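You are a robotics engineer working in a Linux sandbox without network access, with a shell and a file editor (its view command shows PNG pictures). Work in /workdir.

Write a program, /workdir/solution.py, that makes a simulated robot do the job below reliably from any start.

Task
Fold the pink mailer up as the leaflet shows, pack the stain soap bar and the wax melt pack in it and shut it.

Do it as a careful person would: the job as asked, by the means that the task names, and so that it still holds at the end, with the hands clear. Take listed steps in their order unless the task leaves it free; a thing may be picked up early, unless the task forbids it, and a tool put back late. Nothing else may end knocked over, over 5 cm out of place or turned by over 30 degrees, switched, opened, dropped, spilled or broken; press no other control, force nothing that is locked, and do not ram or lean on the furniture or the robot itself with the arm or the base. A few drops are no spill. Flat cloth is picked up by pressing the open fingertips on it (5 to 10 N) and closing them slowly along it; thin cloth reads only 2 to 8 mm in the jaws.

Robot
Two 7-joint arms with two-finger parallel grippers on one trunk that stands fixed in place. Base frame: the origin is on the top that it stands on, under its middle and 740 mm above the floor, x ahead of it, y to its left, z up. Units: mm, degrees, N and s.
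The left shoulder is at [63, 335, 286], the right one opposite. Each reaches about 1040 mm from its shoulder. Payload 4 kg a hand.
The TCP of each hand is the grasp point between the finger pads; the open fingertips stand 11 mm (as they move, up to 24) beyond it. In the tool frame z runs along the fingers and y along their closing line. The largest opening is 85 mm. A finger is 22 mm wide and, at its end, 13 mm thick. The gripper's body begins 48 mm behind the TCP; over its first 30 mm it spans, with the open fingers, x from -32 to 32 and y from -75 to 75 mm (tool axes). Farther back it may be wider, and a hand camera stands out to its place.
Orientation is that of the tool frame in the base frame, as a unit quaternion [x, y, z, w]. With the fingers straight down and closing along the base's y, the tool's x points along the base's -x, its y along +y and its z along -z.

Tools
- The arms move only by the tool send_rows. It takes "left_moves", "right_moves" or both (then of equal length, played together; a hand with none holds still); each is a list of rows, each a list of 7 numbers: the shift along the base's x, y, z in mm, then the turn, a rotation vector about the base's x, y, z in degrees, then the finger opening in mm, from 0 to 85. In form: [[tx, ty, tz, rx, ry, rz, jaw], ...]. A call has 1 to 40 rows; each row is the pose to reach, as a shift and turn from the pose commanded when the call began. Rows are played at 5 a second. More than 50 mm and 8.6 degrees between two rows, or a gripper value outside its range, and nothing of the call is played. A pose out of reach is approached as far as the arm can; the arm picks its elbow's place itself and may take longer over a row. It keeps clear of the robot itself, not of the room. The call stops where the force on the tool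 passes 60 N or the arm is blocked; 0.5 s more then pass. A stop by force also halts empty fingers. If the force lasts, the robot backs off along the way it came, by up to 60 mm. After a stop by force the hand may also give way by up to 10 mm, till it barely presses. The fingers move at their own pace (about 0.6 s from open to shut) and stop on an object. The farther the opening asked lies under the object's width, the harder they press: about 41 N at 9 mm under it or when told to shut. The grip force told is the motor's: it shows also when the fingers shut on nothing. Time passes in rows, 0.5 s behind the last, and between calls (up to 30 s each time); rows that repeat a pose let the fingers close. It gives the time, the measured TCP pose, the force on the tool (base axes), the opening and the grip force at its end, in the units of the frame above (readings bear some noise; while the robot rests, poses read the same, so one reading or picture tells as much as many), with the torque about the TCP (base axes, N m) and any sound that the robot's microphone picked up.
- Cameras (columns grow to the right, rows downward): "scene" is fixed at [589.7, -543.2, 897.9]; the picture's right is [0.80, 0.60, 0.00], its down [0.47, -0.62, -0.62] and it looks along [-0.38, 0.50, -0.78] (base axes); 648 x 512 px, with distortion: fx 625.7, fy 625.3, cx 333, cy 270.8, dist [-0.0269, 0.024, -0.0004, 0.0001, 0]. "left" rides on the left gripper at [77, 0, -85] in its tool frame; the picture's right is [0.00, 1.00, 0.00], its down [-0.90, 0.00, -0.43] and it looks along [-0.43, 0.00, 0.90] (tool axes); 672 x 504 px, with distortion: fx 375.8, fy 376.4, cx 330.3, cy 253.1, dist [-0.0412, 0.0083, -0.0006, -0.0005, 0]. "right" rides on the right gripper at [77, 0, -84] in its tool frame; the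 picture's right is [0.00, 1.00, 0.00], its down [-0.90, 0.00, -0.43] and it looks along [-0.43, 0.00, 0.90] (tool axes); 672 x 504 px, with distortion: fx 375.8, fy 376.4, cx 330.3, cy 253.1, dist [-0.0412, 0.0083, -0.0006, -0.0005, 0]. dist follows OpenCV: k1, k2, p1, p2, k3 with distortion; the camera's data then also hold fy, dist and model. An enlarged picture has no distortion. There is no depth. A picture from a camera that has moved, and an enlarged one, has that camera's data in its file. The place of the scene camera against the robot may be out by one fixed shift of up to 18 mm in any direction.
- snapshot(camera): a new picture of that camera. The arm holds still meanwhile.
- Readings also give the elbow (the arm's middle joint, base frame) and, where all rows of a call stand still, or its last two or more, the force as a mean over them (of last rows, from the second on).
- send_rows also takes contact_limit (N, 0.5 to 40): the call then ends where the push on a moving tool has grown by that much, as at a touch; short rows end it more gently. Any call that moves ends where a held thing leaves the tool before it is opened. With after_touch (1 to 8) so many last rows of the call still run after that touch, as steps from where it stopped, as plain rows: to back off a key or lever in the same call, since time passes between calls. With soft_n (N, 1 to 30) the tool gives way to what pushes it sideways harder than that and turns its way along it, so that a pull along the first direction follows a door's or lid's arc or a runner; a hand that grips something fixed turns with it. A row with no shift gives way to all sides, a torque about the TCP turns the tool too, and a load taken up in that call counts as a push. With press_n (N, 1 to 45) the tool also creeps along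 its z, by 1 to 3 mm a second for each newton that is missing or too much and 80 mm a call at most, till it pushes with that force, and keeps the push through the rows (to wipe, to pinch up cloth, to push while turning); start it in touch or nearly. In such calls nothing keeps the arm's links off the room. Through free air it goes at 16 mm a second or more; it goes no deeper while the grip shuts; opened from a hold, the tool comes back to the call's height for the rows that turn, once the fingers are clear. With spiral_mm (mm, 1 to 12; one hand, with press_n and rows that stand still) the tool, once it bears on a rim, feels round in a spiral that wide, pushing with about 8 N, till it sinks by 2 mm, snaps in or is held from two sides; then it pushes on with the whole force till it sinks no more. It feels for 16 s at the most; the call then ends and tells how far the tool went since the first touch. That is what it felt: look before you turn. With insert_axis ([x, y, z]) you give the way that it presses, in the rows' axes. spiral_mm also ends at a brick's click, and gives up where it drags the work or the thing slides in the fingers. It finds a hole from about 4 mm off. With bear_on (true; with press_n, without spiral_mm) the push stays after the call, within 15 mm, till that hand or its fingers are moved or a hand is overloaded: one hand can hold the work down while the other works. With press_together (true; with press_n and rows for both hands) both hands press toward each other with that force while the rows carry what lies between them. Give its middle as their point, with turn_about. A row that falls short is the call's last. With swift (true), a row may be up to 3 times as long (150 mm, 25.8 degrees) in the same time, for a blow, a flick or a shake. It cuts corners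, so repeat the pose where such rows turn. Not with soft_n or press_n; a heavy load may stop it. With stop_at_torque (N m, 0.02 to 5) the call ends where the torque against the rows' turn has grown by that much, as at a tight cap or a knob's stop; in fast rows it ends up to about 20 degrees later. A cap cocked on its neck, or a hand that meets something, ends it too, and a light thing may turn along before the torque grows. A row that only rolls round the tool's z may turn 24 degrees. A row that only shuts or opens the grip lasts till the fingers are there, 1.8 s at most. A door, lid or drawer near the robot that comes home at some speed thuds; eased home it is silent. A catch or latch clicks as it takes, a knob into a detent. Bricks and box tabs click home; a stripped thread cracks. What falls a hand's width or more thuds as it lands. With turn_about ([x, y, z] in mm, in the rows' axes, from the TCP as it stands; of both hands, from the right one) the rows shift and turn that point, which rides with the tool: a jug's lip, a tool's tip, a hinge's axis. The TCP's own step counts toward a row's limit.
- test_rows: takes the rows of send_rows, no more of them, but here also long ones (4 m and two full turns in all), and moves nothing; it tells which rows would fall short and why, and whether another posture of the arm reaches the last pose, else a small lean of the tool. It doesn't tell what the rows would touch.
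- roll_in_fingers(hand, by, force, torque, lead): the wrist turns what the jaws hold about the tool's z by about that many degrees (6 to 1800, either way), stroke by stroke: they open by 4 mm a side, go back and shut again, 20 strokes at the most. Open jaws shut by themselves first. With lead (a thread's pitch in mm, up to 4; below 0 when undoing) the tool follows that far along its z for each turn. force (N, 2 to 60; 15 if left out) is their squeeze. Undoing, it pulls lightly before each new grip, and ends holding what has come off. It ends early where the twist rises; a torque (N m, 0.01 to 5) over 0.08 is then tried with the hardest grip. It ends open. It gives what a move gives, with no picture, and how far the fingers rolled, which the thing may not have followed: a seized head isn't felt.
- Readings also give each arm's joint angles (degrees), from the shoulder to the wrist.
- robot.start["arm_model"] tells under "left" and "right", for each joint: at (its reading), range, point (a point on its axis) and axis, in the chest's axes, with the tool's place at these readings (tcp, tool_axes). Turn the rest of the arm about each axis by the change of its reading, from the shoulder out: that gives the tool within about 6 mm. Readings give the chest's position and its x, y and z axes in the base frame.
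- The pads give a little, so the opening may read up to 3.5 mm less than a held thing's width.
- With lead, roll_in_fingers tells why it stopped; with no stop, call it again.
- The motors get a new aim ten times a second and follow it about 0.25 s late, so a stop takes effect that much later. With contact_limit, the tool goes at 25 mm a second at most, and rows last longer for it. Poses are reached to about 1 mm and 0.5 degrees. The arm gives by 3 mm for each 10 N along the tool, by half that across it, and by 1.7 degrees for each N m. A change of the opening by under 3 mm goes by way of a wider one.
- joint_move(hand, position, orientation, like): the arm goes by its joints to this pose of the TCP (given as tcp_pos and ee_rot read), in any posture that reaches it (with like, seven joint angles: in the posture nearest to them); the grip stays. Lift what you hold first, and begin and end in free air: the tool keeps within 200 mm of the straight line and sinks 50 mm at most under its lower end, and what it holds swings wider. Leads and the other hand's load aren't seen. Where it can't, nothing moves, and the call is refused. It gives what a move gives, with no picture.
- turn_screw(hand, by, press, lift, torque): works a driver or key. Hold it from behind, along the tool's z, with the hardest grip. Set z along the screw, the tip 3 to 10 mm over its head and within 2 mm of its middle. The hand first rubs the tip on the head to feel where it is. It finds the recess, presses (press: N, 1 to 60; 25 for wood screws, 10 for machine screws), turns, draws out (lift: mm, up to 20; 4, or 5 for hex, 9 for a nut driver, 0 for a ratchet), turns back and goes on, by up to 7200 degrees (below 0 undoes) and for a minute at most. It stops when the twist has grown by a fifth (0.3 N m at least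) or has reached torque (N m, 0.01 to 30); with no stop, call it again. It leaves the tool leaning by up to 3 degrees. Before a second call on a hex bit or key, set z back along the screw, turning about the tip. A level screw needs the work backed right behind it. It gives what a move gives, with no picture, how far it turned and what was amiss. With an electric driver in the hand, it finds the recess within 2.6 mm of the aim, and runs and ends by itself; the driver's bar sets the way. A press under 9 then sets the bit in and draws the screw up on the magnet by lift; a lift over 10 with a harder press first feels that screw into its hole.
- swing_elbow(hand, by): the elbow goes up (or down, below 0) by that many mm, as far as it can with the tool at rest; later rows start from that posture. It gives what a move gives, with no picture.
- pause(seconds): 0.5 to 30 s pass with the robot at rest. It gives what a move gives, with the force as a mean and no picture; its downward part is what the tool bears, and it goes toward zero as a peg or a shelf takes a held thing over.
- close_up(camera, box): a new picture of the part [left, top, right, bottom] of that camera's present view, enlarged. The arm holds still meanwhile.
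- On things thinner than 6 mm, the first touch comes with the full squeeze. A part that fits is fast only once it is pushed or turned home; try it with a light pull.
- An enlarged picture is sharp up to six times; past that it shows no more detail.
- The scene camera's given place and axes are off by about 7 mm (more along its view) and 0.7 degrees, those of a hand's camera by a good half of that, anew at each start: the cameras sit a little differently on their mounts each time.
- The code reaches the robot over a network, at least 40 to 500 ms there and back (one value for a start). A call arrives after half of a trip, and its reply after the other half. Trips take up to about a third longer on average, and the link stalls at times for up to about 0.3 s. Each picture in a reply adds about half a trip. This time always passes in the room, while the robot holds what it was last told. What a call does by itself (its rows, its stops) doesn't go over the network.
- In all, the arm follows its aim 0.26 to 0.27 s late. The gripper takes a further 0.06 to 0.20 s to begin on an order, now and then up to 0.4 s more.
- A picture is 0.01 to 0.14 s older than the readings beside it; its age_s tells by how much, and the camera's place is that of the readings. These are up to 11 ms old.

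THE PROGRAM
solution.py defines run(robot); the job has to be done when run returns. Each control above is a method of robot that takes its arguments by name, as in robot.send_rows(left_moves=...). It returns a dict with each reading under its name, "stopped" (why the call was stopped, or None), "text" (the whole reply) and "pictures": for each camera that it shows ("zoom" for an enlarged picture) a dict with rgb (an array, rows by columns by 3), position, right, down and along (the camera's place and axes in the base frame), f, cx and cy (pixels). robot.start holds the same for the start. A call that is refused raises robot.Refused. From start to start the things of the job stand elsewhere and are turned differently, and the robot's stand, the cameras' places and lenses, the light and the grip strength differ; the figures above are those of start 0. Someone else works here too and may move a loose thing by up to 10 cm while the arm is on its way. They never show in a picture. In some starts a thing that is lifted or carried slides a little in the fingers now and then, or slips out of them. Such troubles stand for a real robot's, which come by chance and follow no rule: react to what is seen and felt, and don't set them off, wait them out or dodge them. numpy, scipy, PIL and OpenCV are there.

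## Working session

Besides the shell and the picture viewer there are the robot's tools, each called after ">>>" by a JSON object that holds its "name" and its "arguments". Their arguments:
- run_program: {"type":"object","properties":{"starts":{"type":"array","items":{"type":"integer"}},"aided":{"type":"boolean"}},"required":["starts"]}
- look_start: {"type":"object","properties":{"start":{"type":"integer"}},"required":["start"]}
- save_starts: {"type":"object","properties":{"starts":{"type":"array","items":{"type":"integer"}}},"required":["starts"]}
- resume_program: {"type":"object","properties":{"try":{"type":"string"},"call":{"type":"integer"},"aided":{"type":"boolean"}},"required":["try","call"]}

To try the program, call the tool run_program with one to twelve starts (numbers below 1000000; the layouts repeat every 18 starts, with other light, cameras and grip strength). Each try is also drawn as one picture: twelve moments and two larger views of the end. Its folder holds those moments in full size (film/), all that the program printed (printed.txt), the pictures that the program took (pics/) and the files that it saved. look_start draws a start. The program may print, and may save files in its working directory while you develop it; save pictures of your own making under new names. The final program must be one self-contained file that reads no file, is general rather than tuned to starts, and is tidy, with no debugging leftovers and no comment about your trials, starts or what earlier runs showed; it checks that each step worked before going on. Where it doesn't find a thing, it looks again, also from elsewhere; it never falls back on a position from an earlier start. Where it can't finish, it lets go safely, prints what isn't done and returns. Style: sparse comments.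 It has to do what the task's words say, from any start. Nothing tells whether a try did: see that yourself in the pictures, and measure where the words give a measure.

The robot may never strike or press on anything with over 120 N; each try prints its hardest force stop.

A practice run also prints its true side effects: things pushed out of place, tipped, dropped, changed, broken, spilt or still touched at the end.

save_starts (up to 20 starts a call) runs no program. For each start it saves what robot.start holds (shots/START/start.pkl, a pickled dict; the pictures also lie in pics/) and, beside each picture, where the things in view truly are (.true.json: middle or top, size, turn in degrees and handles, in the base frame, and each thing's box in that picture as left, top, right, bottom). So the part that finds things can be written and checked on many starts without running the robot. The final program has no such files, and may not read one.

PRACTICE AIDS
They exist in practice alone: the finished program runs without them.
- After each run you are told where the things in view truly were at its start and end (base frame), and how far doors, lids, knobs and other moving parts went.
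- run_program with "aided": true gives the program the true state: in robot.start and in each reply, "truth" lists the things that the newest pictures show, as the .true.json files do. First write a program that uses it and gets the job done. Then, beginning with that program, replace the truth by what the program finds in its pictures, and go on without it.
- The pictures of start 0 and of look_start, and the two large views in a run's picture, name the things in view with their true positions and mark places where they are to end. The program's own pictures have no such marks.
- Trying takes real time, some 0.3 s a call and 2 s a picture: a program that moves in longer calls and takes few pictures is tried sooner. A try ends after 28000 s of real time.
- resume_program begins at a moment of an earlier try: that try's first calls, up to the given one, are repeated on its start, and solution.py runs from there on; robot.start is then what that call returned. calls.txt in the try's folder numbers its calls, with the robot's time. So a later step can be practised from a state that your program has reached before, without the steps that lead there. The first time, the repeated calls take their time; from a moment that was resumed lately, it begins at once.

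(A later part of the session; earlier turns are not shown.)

```bash
cd /workdir; ls dev; cat dev/core.py
```

```text
base.py
core.py
dbg.py
e1.py
e10.py
e11.py
e12.py
e13.py
e14.py
e15.py
e16.py
e17.py
e18.py
e19.py
e2.py
e20.py
e21.py
e22.py
e23.py
e24.py
e25.py
e26.py
e27.py
e3.py
e4.py
e5.py
e6.py
e7.py
e8.py
e9.py
lib.py
maps.py
model.py
mont.py
ops.py
ops_old.py
rect.py
sc10.py
import re

import cv2
import numpy as np
from scipy.spatial.transform import Rotation

HANDS = ("left", "right")
OTHER = {"left": "right", "right": "left"}
SIGN = {"left": 1, "right": -1}
SHOULDER = {h: np.array([62.0, 332.0 * SIGN[h], 286.0]) for h in HANDS}
UPPER_ARM, FOREARM, HAND = 420.8, 314.4, 309.5
DOWN = np.diag([1.0, -1.0, -1.0])
UP = np.array([0.0, 0.0, 1.0])


class Failed(Exception):
    pass


def wrap(a):
    return (a + 180.0) % 360.0 - 180.0


def cos(a):
    return np.cos(np.radians(a))


def sin(a):
    return np.sin(np.radians(a))


def bearing(v):
    return np.degrees(np.arctan2(v[1], v[0]))


def turn(vector):
    return Rotation.from_rotvec(vector, degrees=True).as_matrix()


def turn_of(matrix):
    return Rotation.from_matrix(matrix).as_rotvec(degrees=True)


def rotz(a):
    return turn([0, 0, a])


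def tip_depth(jaw):
    """How far the fingertips stand beyond the TCP at this opening."""
    return 11 + 0.942 * (np.sqrt(57.15 ** 2 - (jaw / 2 - 5) ** 2) - 43.13)


def orient(heading, lean=(0, 0)):
    """A hand pointing down, its camera toward heading, its wrist leaning by lean (degrees along x and y)."""
    return turn([-lean[1], lean[0], 0]) @ rotz(heading) @ DOWN


def heading_and_lean(R):
    up = -R[:, 2]
    lean = up[:2] * np.degrees(np.arccos(np.clip(up[2], -1, 1))) / max(np.hypot(*up[:2]), 1e-9)
    return -bearing(orient(0, lean).T @ R[:, 0]), lean


def wrist(hand, p, R):
    return p - HAND * R[:, 2] - SHOULDER[hand]


def posture(hand, p, R):
    """The joint angles of this pose with the elbow straight up."""
    w = wrist(hand, p, R)
    d, azimuth = np.linalg.norm(w), bearing(w)

    def corner(a, b, c):
        return np.degrees(np.arccos(np.clip((a * a + b * b - c * c) / (2 * a * b), -1, 1)))

    q2 = 90 - bearing([np.hypot(*w[:2]), w[2]]) - corner(UPPER_ARM, d, FOREARM)
    q4 = 180 - corner(UPPER_ARM, FOREARM, d)
    q5, q6, q7 = Rotation.from_matrix((rotz(azimuth) @ turn([0, q2 + q4, 0])).T @ R).as_euler("ZYZ", degrees=True)
    if abs(q5) > 90:
        q5, q6, q7 = wrap(q5 + 180), -q6, q7 + 180
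    s = SIGN[hand]
    return np.array([-s * azimuth, q2, 0, q4, s * q5, q6, s * wrap(q7 + 180)])


class Frame:
    """A place on the table; for the mailer u runs along its floor and v toward its lid."""

    def __init__(self, x, y, yaw):
        self.origin, self.yaw, self.axes = np.array([x, y, 0.0]), yaw, rotz(yaw)

    def world(self, points):
        return np.asarray(points, float) @ self.axes.T + self.origin

    def local(self, points):
        return (np.asarray(points, float) - self.origin) @ self.axes

    def tip(self, point, heading, lean=(0, 0), jaw=0, shift=(0, 0)):
        """The pose that puts the fingertips' middle, or the spot shift (along u, v) from it, at this point."""
        R = self.axes @ orient(heading, lean)
        spot = self.axes @ turn([-lean[1], lean[0], 0]) @ [shift[0], shift[1], -tip_depth(jaw)]
        return self.world(point) - spot, R, jaw


TABLE = Frame(0, 0, 0)


def raised(pose, by):
    return pose[0] + by * UP, pose[1], pose[2]


class Arms:
    """Moves of the two hands through poses (position, rotation, opening)."""

    def __init__(self, robot):
        self.robot, self.state = robot, robot.start
        self.aim = {h: (*self.pose(h), float(np.clip(round(self.width(h)), 0, 85))) for h in HANDS}

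    def call(self, name, **args):
        reply = getattr(self.robot, name)(**args)
        if "left_tcp_pos" in reply:
            self.state = reply
        return reply

    def pose(self, hand):
        return np.array(self.state[hand + "_tcp_pos"], float), Rotation.from_quat(self.state[hand + "_ee_rot"]).as_matrix()

    def width(self, hand):
        return self.state[hand + "_grip_width"]

    def force(self, hand):
        return np.array(self.state.get(hand + "_mean force", self.state[hand + "_wrist_force"]), float)

    def rows(self, hand, poses, step):
        rows, (p0, R0, _) = [], self.aim[hand]
        for p1, R1, jaw in poses:
            twist = turn_of(R1 @ R0.T)
            n = int(np.ceil(max(np.linalg.norm(p1 - p0) / step, np.linalg.norm(twist) / 8.4, 1) - 1e-6))
            rows += [(p0 + (p1 - p0) * k / n, turn(twist * k / n) @ R0, jaw) for k in range(1, n + 1)]
            p0, R0 = p1, R1
        return rows

    def relative(self, hand, rows):
        p0, R0, _ = self.aim[hand]
        return [[*map(float, p - p0), *map(float, turn_of(R @ R0.T)), float(jaw)] for p, R, jaw in rows]

    def go(self, paths, step=25.0, rest=0, carrying=False, **options):
        """Plays the paths (hand: poses); gives why they were cut short, or None."""
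        rows = {h: self.rows(h, poses, step) for h, poses in paths.items()}
        count = max(map(len, rows.values())) + rest
        rows = {h: r + r[-1:] * (count - len(r)) for h, r in rows.items()}
        first = restarts = 0
        while first < count:
            part = {h: r[first:first + 40] for h, r in rows.items()}
            reply = self.call("send_rows", **{h + "_moves": self.relative(h, r) for h, r in part.items()}, **options)
            trouble = reply["stopped"] or ("out of reach" if "out of reach" in reply["text"] else None)
            for h, r in part.items():
                self.aim[h] = (*self.pose(h), r[-1][2]) if trouble or "press_n" in options else r[-1]
            row = re.search(r"stopped in row (\d+)", reply["text"])
            if trouble and row and "left the tool" in reply["text"] and not carrying and restarts < 6:
                left = {h: r[first + int(row[1]) - 1:] for h, r in rows.items()}
                rows = {h: self.rows(h, r, step + 1) for h, r in left.items()}
                first, restarts, count = 0, restarts + 1, max(map(len, rows.values()))
                rows = {h: r + r[-1:] * (count - len(r)) for h, r in rows.items()}
            elif trouble:
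                return trouble
            else:
                first += 40
        return None

    def move(self, hand, *poses, **options):
        return self.go({hand: poses}, **options)

    def grip(self, hand, jaw):
        self.move(hand, (*self.aim[hand][:2], jaw), rest=1)
        return self.width(hand)

    def route(self, hand, goal, height):
        """Up to this height, across with the wrist rolling the way its range allows, and down."""
        (p0, R0, jaw0), (p1, R1, jaw1) = self.aim[hand], goal
        (a0, lean0), (a1, lean1) = heading_and_lean(R0), heading_and_lean(R1)
        q = self.state[hand + "_joint angles"]
        expected = bearing(wrist(hand, p0, R0)) - SIGN[hand] * (q[6] + q[4] * cos(q[5]))
        a0 = expected + wrap(a0 - expected)
        outward = bearing(wrist(hand, p1, R1))
        a1 = outward + wrap(a1 - outward)
        top0, top1 = (p + max(0, height - p[2]) * UP for p in (p0, p1))
        n = int(np.ceil(max(np.linalg.norm(top1 - top0) / 45, (abs(a1 - a0) + np.linalg.norm(lean1 - lean0)) / 8.2, 1)))
        across = [(top0 + (top1 - top0) * t, orient(a0 + (a1 - a0) * t, lean0 + (lean1 - lean0) * t), jaw1)
                  for t in np.linspace(0, 1, n + 1)[1:]]
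        return [(top0, R0, jaw0)] + across + [goal]

    def travel(self, goals, height):
        for _ in range(3):
            trouble = self.go({h: self.route(h, goal, height) for h, goal in goals.items()}, step=46)
            if not trouble:
                return
        raise Failed(f"a hand could not get to its place ({trouble})")

    def bear(self, hand, pose, force=25):
        """Comes down on the card at this pose and keeps pressing."""
        self.move(hand, raised(pose, -force / 4), step=7)
        self.move(hand, self.aim[hand], rest=2, press_n=force, bear_on=True)

    def lift(self, hand, by=30):
        """Draws the hand back along its fingers and takes its aim from where it then rests."""
        p, R, jaw = self.aim[hand]
        self.move(hand, (p - by * R[:, 2], R, jaw), step=15, rest=1)
        self.aim[hand] = (*self.pose(hand), jaw)
```

```bash
cd /workdir; cat dev/dbg.py; cat dev/ops.py; cat dev/e27.py; cat mk.sh rl.sh last.sh
```

```text
import pickle
from PIL import Image


def project(pic, P):
    d = np.asarray(P, float) - pic["position"]
    z = d @ pic["along"]; x = d @ pic["right"] / z; y = d @ pic["down"] / z
    k = pic.get("dist")
    if k is not None:
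        r2 = x * x + y * y; g = 1 + k[0] * r2 + k[1] * r2 * r2 + k[4] * r2 ** 3
        x, y = x * g + 2 * k[2] * x * y + k[3] * (r2 + 2 * x * x), y * g + k[2] * (r2 + 2 * y * y) + 2 * k[3] * x * y
    return np.stack([pic["f"] * x + pic["cx"], pic.get("fy", pic["f"]) * y + pic["cy"]], -1)


SHORT = {"front wall": "F", "back wall": "B", "left front ear": "lfe", "right front ear": "rfe", "left back ear": "lbe", "right back ear": "rbe",
         "left outer wall": "lo", "right outer wall": "ro", "left wall top": "lt", "right wall top": "rt", "left inner wall": "li", "right inner wall": "ri",
         "left lid wing": "lw", "right lid wing": "rw", "lid": "L", "tuck flap": "T"}


class Dbg(Arms):
    def __init__(s, robot):
        s.log = open("log.txt", "w"); s.calls = 0; s.truth = robot.start.get("truth"); s.scene = robot.start["pictures"].get("scene") if "pictures" in robot.start else None
        s.last = {}; s.F = None
        super().__init__(robot)
    def say(s, *a):
        print(*a, file=s.log); s.log.flush()
    def call(s, name, **kw):
        r = super().call(name, **kw)
        if name != "test_rows": s.calls += 1
        if "truth" in r: s.truth = r["truth"]
        s.reply = r
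        for l in r.get('text','').split('\n'):
            if re.search('click|sound|thud|hear|crack', l): s.say('   SOUND', s.calls, l)
        return r
    def go(s, paths, **kw):
        t = super().go(paths, **kw); r = s.state
        F = s.frame() if s.truth else TABLE
        for h, p in paths.items():
            pos, R = s.pose(h); tip = F.local(pos + R[:, 2] * tip_depth(min(85, s.width(h))))
            s.say(f"#{s.calls} t{r['clock']:.0f} {h[0]} tip{tip.round().astype(int).tolist()} e{((pos - p[-1][0]) @ F.axes).round(1).tolist()} F{(s.force(h) @ F.axes).round(1).tolist()} w{r[h+'_grip_width']} q{[round(a) for a in r[h+'_joint angles']]}".replace(", ", ","), s.changes())
        extra = [l[:170] for l in r["text"].split("\n") if not l.startswith(("left_", "right_", "clock", "chest", "stops so far")) and "joints allow" not in l and l.strip()]
        if extra: s.say("   ", extra)
        return t
    def angles(s):
        return {SHORT.get(t["name"][12:], t["name"][12:]): t["now"] for t in s.truth or [] if "now" in t}
    def changes(s):
        a = s.angles(); c = {k: v for k, v in a.items() if abs(v - s.last.get(k, 0)) > 1.5}; s.last.update(c)
        return " ".join(f"{k}={v:.0f}" for k, v in c.items())
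    def thing(s, name):
        return next((t for t in s.truth if t["name"] == name), None)
    def frame(s):
        t = {x["name"].replace("pink mailer ", ""): x for x in s.truth}
        if "pink mailer" not in t: return s.F or TABLE
        known = {"front wall": (0, -59), "back wall": (0, 59), "left outer wall": (-98, 0), "right outer wall": (98, 0)}
        c, yaw = np.array([*t["pink mailer"]["centre"][:2], 0.0]), t["pink mailer"]["yaw"]
        ax = [bearing(t[n]["axis"]) + d for n, d in (("back wall", 0), ("front wall", 180), ("left outer wall", -90), ("right outer wall", 90)) if n in t]
        if ax: yaw = yaw + 0.5 * np.mean(wrap(np.array(ax) - yaw))
        cs = [c] + [np.array([*t[n]["pivot"][:2], 0]) - rotz(yaw) @ np.array([*k, 0]) for n, k in known.items() if n in t]
        s.F = Frame(*np.mean(cs, 0)[:2], yaw)
        return s.F
    def snap(s, cam, name=None, box=None):
        r = s.call("snapshot", camera=cam) if box is None else s.call("close_up", camera=cam, box=[int(b) for b in box])
        pic = r["pictures"][cam if box is None else "zoom"]
        if cam == "scene" and box is None: s.scene = pic
        if name:
            pickle.dump({"pic": pic, "truth": r.get("truth"), "r": {k: v for k, v in s.state.items() if k != "pictures"}}, open(name + ".pkl", "wb"))
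            Image.fromarray(pic["rgb"]).save(name + ".png")
        return pic
    def show(s, name=None, cam="scene", half=280):
        if cam == "scene" and name:
            if s.scene is None or not s.thing("pink mailer"): s.snap("scene")
            c = s.frame().origin
            q = project(s.scene, c + [0, 0, 80]); k = s.scene["f"] / np.linalg.norm(s.scene["position"] - c) * half
            s.snap("scene", name, [max(0, q[0] - k), max(0, q[1] - k * .79), min(647, q[0] + k), min(511, q[1] + k * .79)])
        elif name: s.snap(cam, name)
        return s.status(name)
    def st(s):
        if s.truth: s.snap('scene'); return s.status()
    def status(s, name=""):
        F = s.frame()
        s.say("  ==", name, f"#{s.calls}", " ".join(f"{k}={v:.0f}" for k, v in sorted(s.angles().items()) if abs(v) > 2.5), F.origin[:2].round(1).tolist(), round(F.yaw, 1), "tilt", (s.thing("pink mailer") or {}).get("tilt"))
        return F
HAND_OF = {1: "left", -1: "right"}

def carry(g, h, F, G, dyaw):
    p, R, jaw = g.aim[h]; pl, Rl = F.local(p), F.axes.T @ R
    n = int(np.ceil(max(abs(dyaw) / 5, np.linalg.norm(G.origin - F.origin) / 15)))
    path = []
    for t in np.linspace(0, 1, n + 1)[1:]:
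        K = Frame(*(F.origin + (G.origin - F.origin) * t)[:2], F.yaw + dyaw * t)
        path.append((K.world(pl), K.axes @ Rl, jaw))
    g.move(h, *path, step=40)

def lift_edge(g, h, tip, length, overlap, height):
    """tip(d, z): pose with the finger's front face d out from the crease"""
    g.travel({h: raised(tip(length + 8, 0), 14)}, height)
    g.move(h, tip(length + 8, -2), step=6)
    g.move(h, tip(length - overlap, -2), step=6)
    arc = [(3, 1), (12, 1), (22, 1), (32, .85), (44, .7), (56, .5), (68, .2)]
    g.move(h, *[tip((length - overlap * k) * cos(a), (length - overlap * k) * sin(a)) for a, k in arc], step=14)
    g.move(h, tip(length + 6, length), tip(length + 4, 14))

def mirrored(F, s, rows):
    return [F.tip([s * r[0], r[1], r[2]], r[3] if s > 0 else 180 - r[3], (s * r[4], r[5]), r[6] if len(r) > 6 else 0) for r in rows]

FRONT=[(150,-100,60,-90,10,-24),(142,-92,14,-90,12,-26),(140,-60,14,-90,20,-24),(130,-36,14,-90,25,-17),(110,-20,14,-95,24,-10),(90,-17,13,-115,14,-4),(75,-22,13,-130,5,4)]
BACK=[(185,60,50,0,34,-24),(168,90,16,0,35,-24),(148,86,16,0,35,-24),(148,52,15,-15,30,-22),(130,33,15,-65,27,-22),(109,20,15,-90,24,-21),(89,17,14,-90,10,-21),(76,20,13,-90,2,-22)]

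def hold_strip(g, F, s):
    pose, = mirrored(F, s, [(182, 0, 3, -90, 10, 0)])
    g.travel({HAND_OF[s]: raised(pose, 12)}, 100)
    g.bear(HAND_OF[s], pose, 38)

def fold_ears(g, F, s):
    h = HAND_OF[s]
    g.travel({h: mirrored(F, s, [(200, -20, 90, 0, 30, -24)])[0]}, 90)
    g.move(h, *mirrored(F, s, BACK[:3]))
    g.move(h, *mirrored(F, s, BACK[3:]), step=12)
    g.status()
    g.move(h, *mirrored(F, s, [(66, -8, 14, -90, 2, -16)]), step=7)
    g.move(h, *mirrored(F, s, [(66, -12, 85, -90, 2, -16), FRONT[0][:2] + (85,) + FRONT[0][3:], FRONT[1]]))
    g.move(h, *mirrored(F, s, FRONT[2:]), step=12)
    g.status()
    g.move(h, *mirrored(F, s, [(68, 6, 14, -110, 4, -12)]), step=7)
    g.move(h, *mirrored(F, s, [(68, -8, 85, -90, 4, -16), (150, -30, 90, -90, 10, -10)]))

def hold_floor(g, F, s):
    pose, = mirrored(F, s, [(45, -2, 3, -90, 12, -8)])
    g.travel({HAND_OF[s]: raised(pose, 12)}, 100)
    g.bear(HAND_OF[s], pose, 35)

def clamp_walls(g, F, s):
    h = HAND_OF[s]
    P = lambda z, jaw: mirrored(F, s, [(107, 0, z, 0, 0, 0, jaw)])[0]
    g.move(h, raised(g.aim[h], 70))
    g.move(h, *mirrored(F, s, [(107, -35, 95, -90, 0, -10)]))
    g.travel({h: mirrored(F, s, [(107, -35, 85, 0, 0, 0, 85)])[0]}, 85)
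    g.move(h, P(78, 85))
    g.move(h, P(64, 85), step=5)
    g.move(h, *[P(z, jaw) for z, jaw in ((63, 80), (62, 75), (60.8, 70), (59.5, 65), (58, 60), (56.5, 55), (55.2, 50), (54, 45))], rest=1)

def raise_side(g, F, s):
    h = HAND_OF[s]
    E = lambda u, z: F.tip([s * u, 0, z], 90 - 90 * s, (0, -3), 0, (-11 * s, 0))
    Q = lambda u, z, jaw=0, lean=0: F.tip([s * u, 0, z], -90, (s * lean, 0), jaw)
    lift_edge(g, h, lambda d, z: E(168 + d, z), 60, 6, 100)
    g.move(h, E(218, 18), E(207, 30), E(196, 34), E(186, 31), E(172, 28), E(162, 26), step=10)
    g.move(h, E(215, 40), E(215, 90))
    g.travel({h: Q(182, 12, 70)}, 80)
    g.move(h, *[Q(168 + 14 * j / 70, 6 + 6 * j / 70, j) for j in (58, 46, 34, 22, 12, 6, 0)], rest=2)
    if not 1.5 < g.width(h) < 6: raise Failed("side not pinched")
    g.move(h, *[Q(98 + 70 * cos(a), 6 + 70 * sin(a)) for a in (10, 20, 30, 45, 60, 75, 90)], step=10); g.st()
    g.grip(h, 10)
    g.move(h, Q(98, 65, 10), step=5); g.grip(h, 0)
    g.move(h, *[Q(99 + 63 * cos(a), 2 + 63 * sin(a)) for a in (80, 70, 60, 45, 30, 20, 10, 4)], step=8); g.st()
    g.move(h, Q(160, 6, 0, -14), Q(158, 6, 0, -28), step=3, rest=2); g.st()
    g.move(h, Q(162, 6, 0, -14), Q(162, 7), step=5)

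def roll_side(g, F, s):
    h = HAND_OF[s]
    Q = lambda u, z, jaw=0: F.tip([s * u, 0, z], -90, (0, 0), jaw)
    O = lambda u, z, jaw, lean=0: F.tip([s * u, 0, z], -90, (s * lean, -lean / 4), jaw, (s * jaw / 2, 0))
    g.move(h, *[Q(98 + 66 * cos(a), 3 + 66 * sin(a)) for a in (12, 20, 35, 50, 70, 90)], step=8); g.st()
    g.move(h, Q(98, 70, 25), rest=1)
    g.move(h, Q(104, 100, 35), Q(110, 145, 35)); g.st()
    g.move(h, O(240, 120, 55, 20), O(235, 44, 55, 35))
    g.move(h, O(170, 42, 55, 35), O(137, 42, 55, 35), O(124, 49, 55, 35), O(111, 54, 55, 35), O(101, 55, 55, 35), step=12); g.st()
    g.move(h, *[O(100.5, *r) for r in ((55, 50, 20), (55, 48, 10), (52, 46), (42, 42), (30, 37), (20, 35), (13, 33))], step=6); g.st()
    g.move(h, Q(88, 12, 24), Q(91, 12, 12), Q(93, 12, 0), step=2, rest=3); g.st()
    g.move(h, Q(94, 13, 26), rest=1)
    g.move(h, Q(94, 85, 26)); g.st()

def seat(g, F, s):
    h = HAND_OF[s]
    P = lambda z: F.tip([s * 95, 0, z], -90, (s * 6, -25))
    g.move(h, P(82), rest=1)
    g.move(h, P(70), P(58), step=4, rest=2); g.st()

def flatten_ears(g, F, s):
    h = HAND_OF[s]
    sweep = ((128, 25), (108, 25), (85, 22), (68, 26), (56, 35), (52, 44.5))
    for side, lean in ((1, -24), (-1, 0)):
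        path = [F.tip([s * u, side * v, 32], -90, (s * 8, lean)) for u, v in sweep]
        if side > 0: g.travel({h: path[0]}, 100)
        g.move(h, *path, step=10, rest=1); g.st()
        g.move(h, *path[-2::-1], step=16); g.st()

def hold(g, F, s, point, lean, height=100):
    h = HAND_OF[s]
    pose = F.tip([s * point[0], *point[1:]], -90, (s * lean[0], lean[1]))
    g.travel({h: raised(pose, 12)}, height)
    g.move(h, pose, raised(pose, -12), step=4, rest=1)
def run(robot):
    g = Dbg(robot); F = g.st()
    g.lift("left", 10)
    seat(g, F, 1)
    g.lift("right", 50)
    F = g.st()
    flatten_ears(g, F, -1)
    g.move("right", F.tip([-170, -20, 90], -90))
    g.move("left", raised(g.aim["left"], 30))
    hold(g, F, 1, (40, 5, 6), (2, -22), 85); F = g.st()
    raise_side(g, F, -1)
    g.move("left", raised(g.aim["left"], 30))
    hold(g, F, 1, (95, 0, 70), (6, -25), 85); F = g.st()
    roll_side(g, F, -1)
    seat(g, F, -1)
    g.show("a0")
    g.lift("right", 60); g.lift("left", 60)
    g.show("a1")
#!/bin/bash
cd /workdir; for f in "$@"; do cat dev/$f.py; echo; echo; done > solution.py; python3 -m py_compile solution.py
#!/bin/bash
cd /workdir; D=$(./last.sh); echo $D $(tail -1 $D/calls.txt); cut -c1-${2:-170} $D/log.txt | sed 's/ q\[[^]]*\]//'; python3 dev/mont.py $D ${1:-3} 480 'a?'
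#!/bin/bash
ls -d /workdir/runs/* | sort | tail -${1:-1} | head -1
```

```bash
cd /workdir; cat dev/model.py; ls; ls runs 2>/dev/null | tail -5
```

```text
"""Offline model: hand boxes vs card panels."""
import numpy as np
exec(open('/workdir/dev/core.py').read())
def mirror(P): return [(-u, v) for u, v in P]
def flipv(P): return [(u, -v) for u, v in P]
EAR = [(94.6, 62), (149, 62), (149, 102), (125, 116), (94.6, 117.5)]
WING = [(87.5, 124), (110, 135), (125, 151), (140, 170), (140, 211), (87.5, 229)]
PAN = {"floor": (None, None, None, [(-98, -59), (98, -59), (98, 59), (-98, 59)]),
       "F": ("floor", (0, -59), (-1, 0), [(-94.6, -59), (94.6, -59), (94.6, -121), (-94.6, -121)]),
       "B": ("floor", (0, 59), (1, 0), [(-94.6, 59), (94.6, 59), (94.6, 121), (-94.6, 121)]),
       "L": ("B", (0, 121), (1, 0), [(-87.5, 121), (87.5, 121), (87.5, 236), (-87.5, 236)]),
       "T": ("L", (0, 236), (1, 0), [(-82, 236), (82, 236), (82, 275), (76, 288), (64, 293), (-64, 293), (-76, 288), (-82, 275)])}
for n, s in (("r", 1), ("l", -1)):
    m = (lambda P: P) if s > 0 else mirror
    PAN[n + "fe"] = ("F", (94.6 * s, 0), (0, -s), m(flipv(EAR)))
    PAN[n + "be"] = ("B", (94.6 * s, 0), (0, -s), m(EAR))
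    PAN[n + "w"] = ("L", (87.5 * s, 0), (0, -s), m(WING))
    PAN[n + "o"] = ("floor", (98 * s, 0), (0, -s), m([(98, -60), (161, -60), (161, 60), (98, 60)]))
    PAN[n + "t"] = (n + "o", (161 * s, 0), (0, -s), m([(161, -58), (168, -58), (168, 58), (161, 58)]))
    PAN[n + "i"] = (n + "t", (168 * s, 0), (0, -s), m([(168, -56), (228, -53), (228, 53), (168, 56)]))
def transforms(ang):
    T = {}
    for n, (par, p, ax, _) in PAN.items():
        if par is None: T[n] = (np.eye(3), np.array([0, 0, 1.5])); continue
        R0, t0 = T[par]; R = turn(np.array([*ax, 0.0]) * ang.get(n, 0)); p = np.array([*p, 0.0])
        T[n] = (R0 @ R, R0 @ (p - R @ p) + t0)
    return T
def corners(ang):
    T = transforms(ang)
    return {n: np.c_[np.array(PAN[n][3], float), np.zeros(len(PAN[n][3]))] @ T[n][0].T + T[n][1] for n in PAN}
def poly_dist(Q, P):
    P = np.array(P, float); A, B = P, np.roll(P, -1, 0); E = B - A
    D = Q[:, None, :2] - A; t = np.clip((D * E).sum(-1) / (E * E).sum(-1), 0, 1)
    d = np.linalg.norm(D - t[..., None] * E, axis=-1).min(1)
    cr = E[:, 0] * D[..., 1] - E[:, 1] * D[..., 0]
    d[(cr >= 0).all(1) | (cr <= 0).all(1)] = 0
    return np.hypot(d, Q[:, 2]) - 1.5
def hand_boxes(j):
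    d = tip_depth(j); B = {}
    for s, n in ((1, "+"), (-1, "-")):
        B["pad" + n] = ((-11, 11), (s * j / 2, s * (j / 2 + 13)), (d - 37, d))
        B["link" + n] = ((-13.5, 13.5), (s * j / 2, s * (j / 2 + 30)), (d - 57, d - 37))
        B["inner" + n] = ((-19.5, 19.5), (s * max(0, j / 2 - 12), s * (j / 2 + 14)), (d - 62, d - 42))
        B["knuckle" + n] = ((-15, 15), (s * 52, s * 75), (-93, -36))
    B["body"] = ((-32, 32), (-45, 45), (-125, -48))
    B["plug"] = ((-65, -32), (-20, 20), (-115, -77))
    B["cube"] = ((58, 97), (-14, 14), (-108, -66))
    B["white"] = ((40, 86), (-45, 45), (-150, -123))
    return B
_c = {}
def hand_points(j, step=5):
    key = (round(j), step)
    if key not in _c:
        P, N = [], []
        for n, b in hand_boxes(j).items():
            st = step if n[:3] in ("pad", "lin") else step * 1.6
            ax = [np.linspace(lo, hi, int(abs(hi - lo) / st) + 2) for lo, hi in b]
            I = np.stack(np.meshgrid(*[np.arange(len(a)) for a in ax], indexing="ij"), -1).reshape(-1, 3)
            I = I[((I == 0) | (I == [len(a) - 1 for a in ax])).any(1)]
            P.append(np.stack([ax[k][I[:, k]] for k in range(3)], 1)); N += [n] * len(I)
        a, z = np.meshgrid(np.arange(0, 360, 12), np.arange(-330, -110, 10))
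        P.append(np.c_[46 * cos(a.ravel()), 46 * sin(a.ravel()), z.ravel()]); N += ["wrist"] * a.size
        _c[key] = np.vstack(P), np.array(N)
    return _c[key]
def clear(pose, ang, only=None, skip=()):
    """pose in the box frame -> {panel: (distance, hand part, point)}"""
    p, R, j = pose; P, N = hand_points(j); W = P @ R.T + p; out = {}
    for n, (Rn, tn) in transforms(ang).items():
        if n in skip or only and n not in only: continue
        d = poly_dist((W - tn) @ Rn, PAN[n][3]); k = d.argmin(); out[n] = (d[k], N[k], W[k])
    k = W[:, 2].argmin(); out["table"] = (W[k, 2], N[k], W[k])
    return out
def reach(hand, F, pose):
    p, R = F.world(pose[0]), F.axes @ pose[1]
    return np.linalg.norm(wrist(hand, p, R)), posture(hand, p, R)
def report(hand, F, pose, ang, lim=12):
    c = clear(pose, ang); d, q = reach(hand, F, pose)
    return f"d{d:.0f} q{q[4:].round().astype(int).tolist()} " + " ".join(f"{n}:{v[0]:.0f}{v[1]}@z{v[2][2]:.0f}" for n, v in c.items() if v[0] < lim and n not in ("floor", "ro", "rt", "ri", "lo", "lt", "li") or v[0] < 2)
def interp(poses, step=8):
    out = [(0, poses[0])]
    for i, ((p0, R0, j0), (p1, R1, j1)) in enumerate(zip(poses, poses[1:])):
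        tw = turn_of(R1 @ R0.T); n = int(max(np.linalg.norm(p1 - p0) / step, np.linalg.norm(tw) / 6, abs(j1 - j0) / 12, 1))
        out += [(i + k / n, (p0 + (p1 - p0) * k / n, turn(tw * k / n) @ R0, j0 + (j1 - j0) * k / n)) for k in range(1, n + 1)]
    return out
def children(n): return [n] + [c for k, v in PAN.items() if v[0] == n for c in children(k)]
def sim(hand, F, poses, ang, moving=None, lim=14, skip=()):
    """prints per way point the pushed angle and the least clearances since the one before"""
    ang = dict(ang); worst = {}; dmin = 999; mine = children(moving) if moving else []
    for t, pose in interp(poses):
        touch = ""
        for _ in range(60 if moving else 0):
            k, v = min(((k, v) for k, v in clear(pose, ang, only=mine).items() if k != "table"), key=lambda x: x[1][0])
            if v[0] > 0.5: break
            ang[moving] = ang.get(moving, 0) + 1.5; touch = f"{k}/{v[1]}@{v[2].round().astype(int).tolist()}"
        for k, v in clear(pose, ang, skip=mine + list(skip)).items():
            flat = k == "table" or abs(transforms(ang)[k][0][2, 2]) > .99 and transforms(ang)[k][1][2] < 5
            if v[0] < min(worst.get(k, (lim,))[0], (2 if v[1][:3] == "pad" else 8) if flat else lim): worst[k] = v
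        d, q = reach(hand, F, pose); dmin = min(dmin, d)
        if abs(t - round(t)) < 1e-6:
            print(int(round(t)), f"{ang.get(moving, 0):.0f}", touch, f"d{dmin:.0f} q{q[4:].round().astype(int).tolist()}", " ".join(f"{k}:{v[0]:.0f}{v[1]}" for k, v in worst.items()))
            worst = {}; dmin = 999
def tab(rows): return [TABLE.tip(r[:3], r[3], r[4:6], r[6] if len(r) > 6 else 0) for r in rows]
__pycache__
dev
last.sh
mk.sh
pics
rl.sh
runs
shots
solution.py
start0
047_start10
048_start10
049_start10
050_start10
051_start10
```

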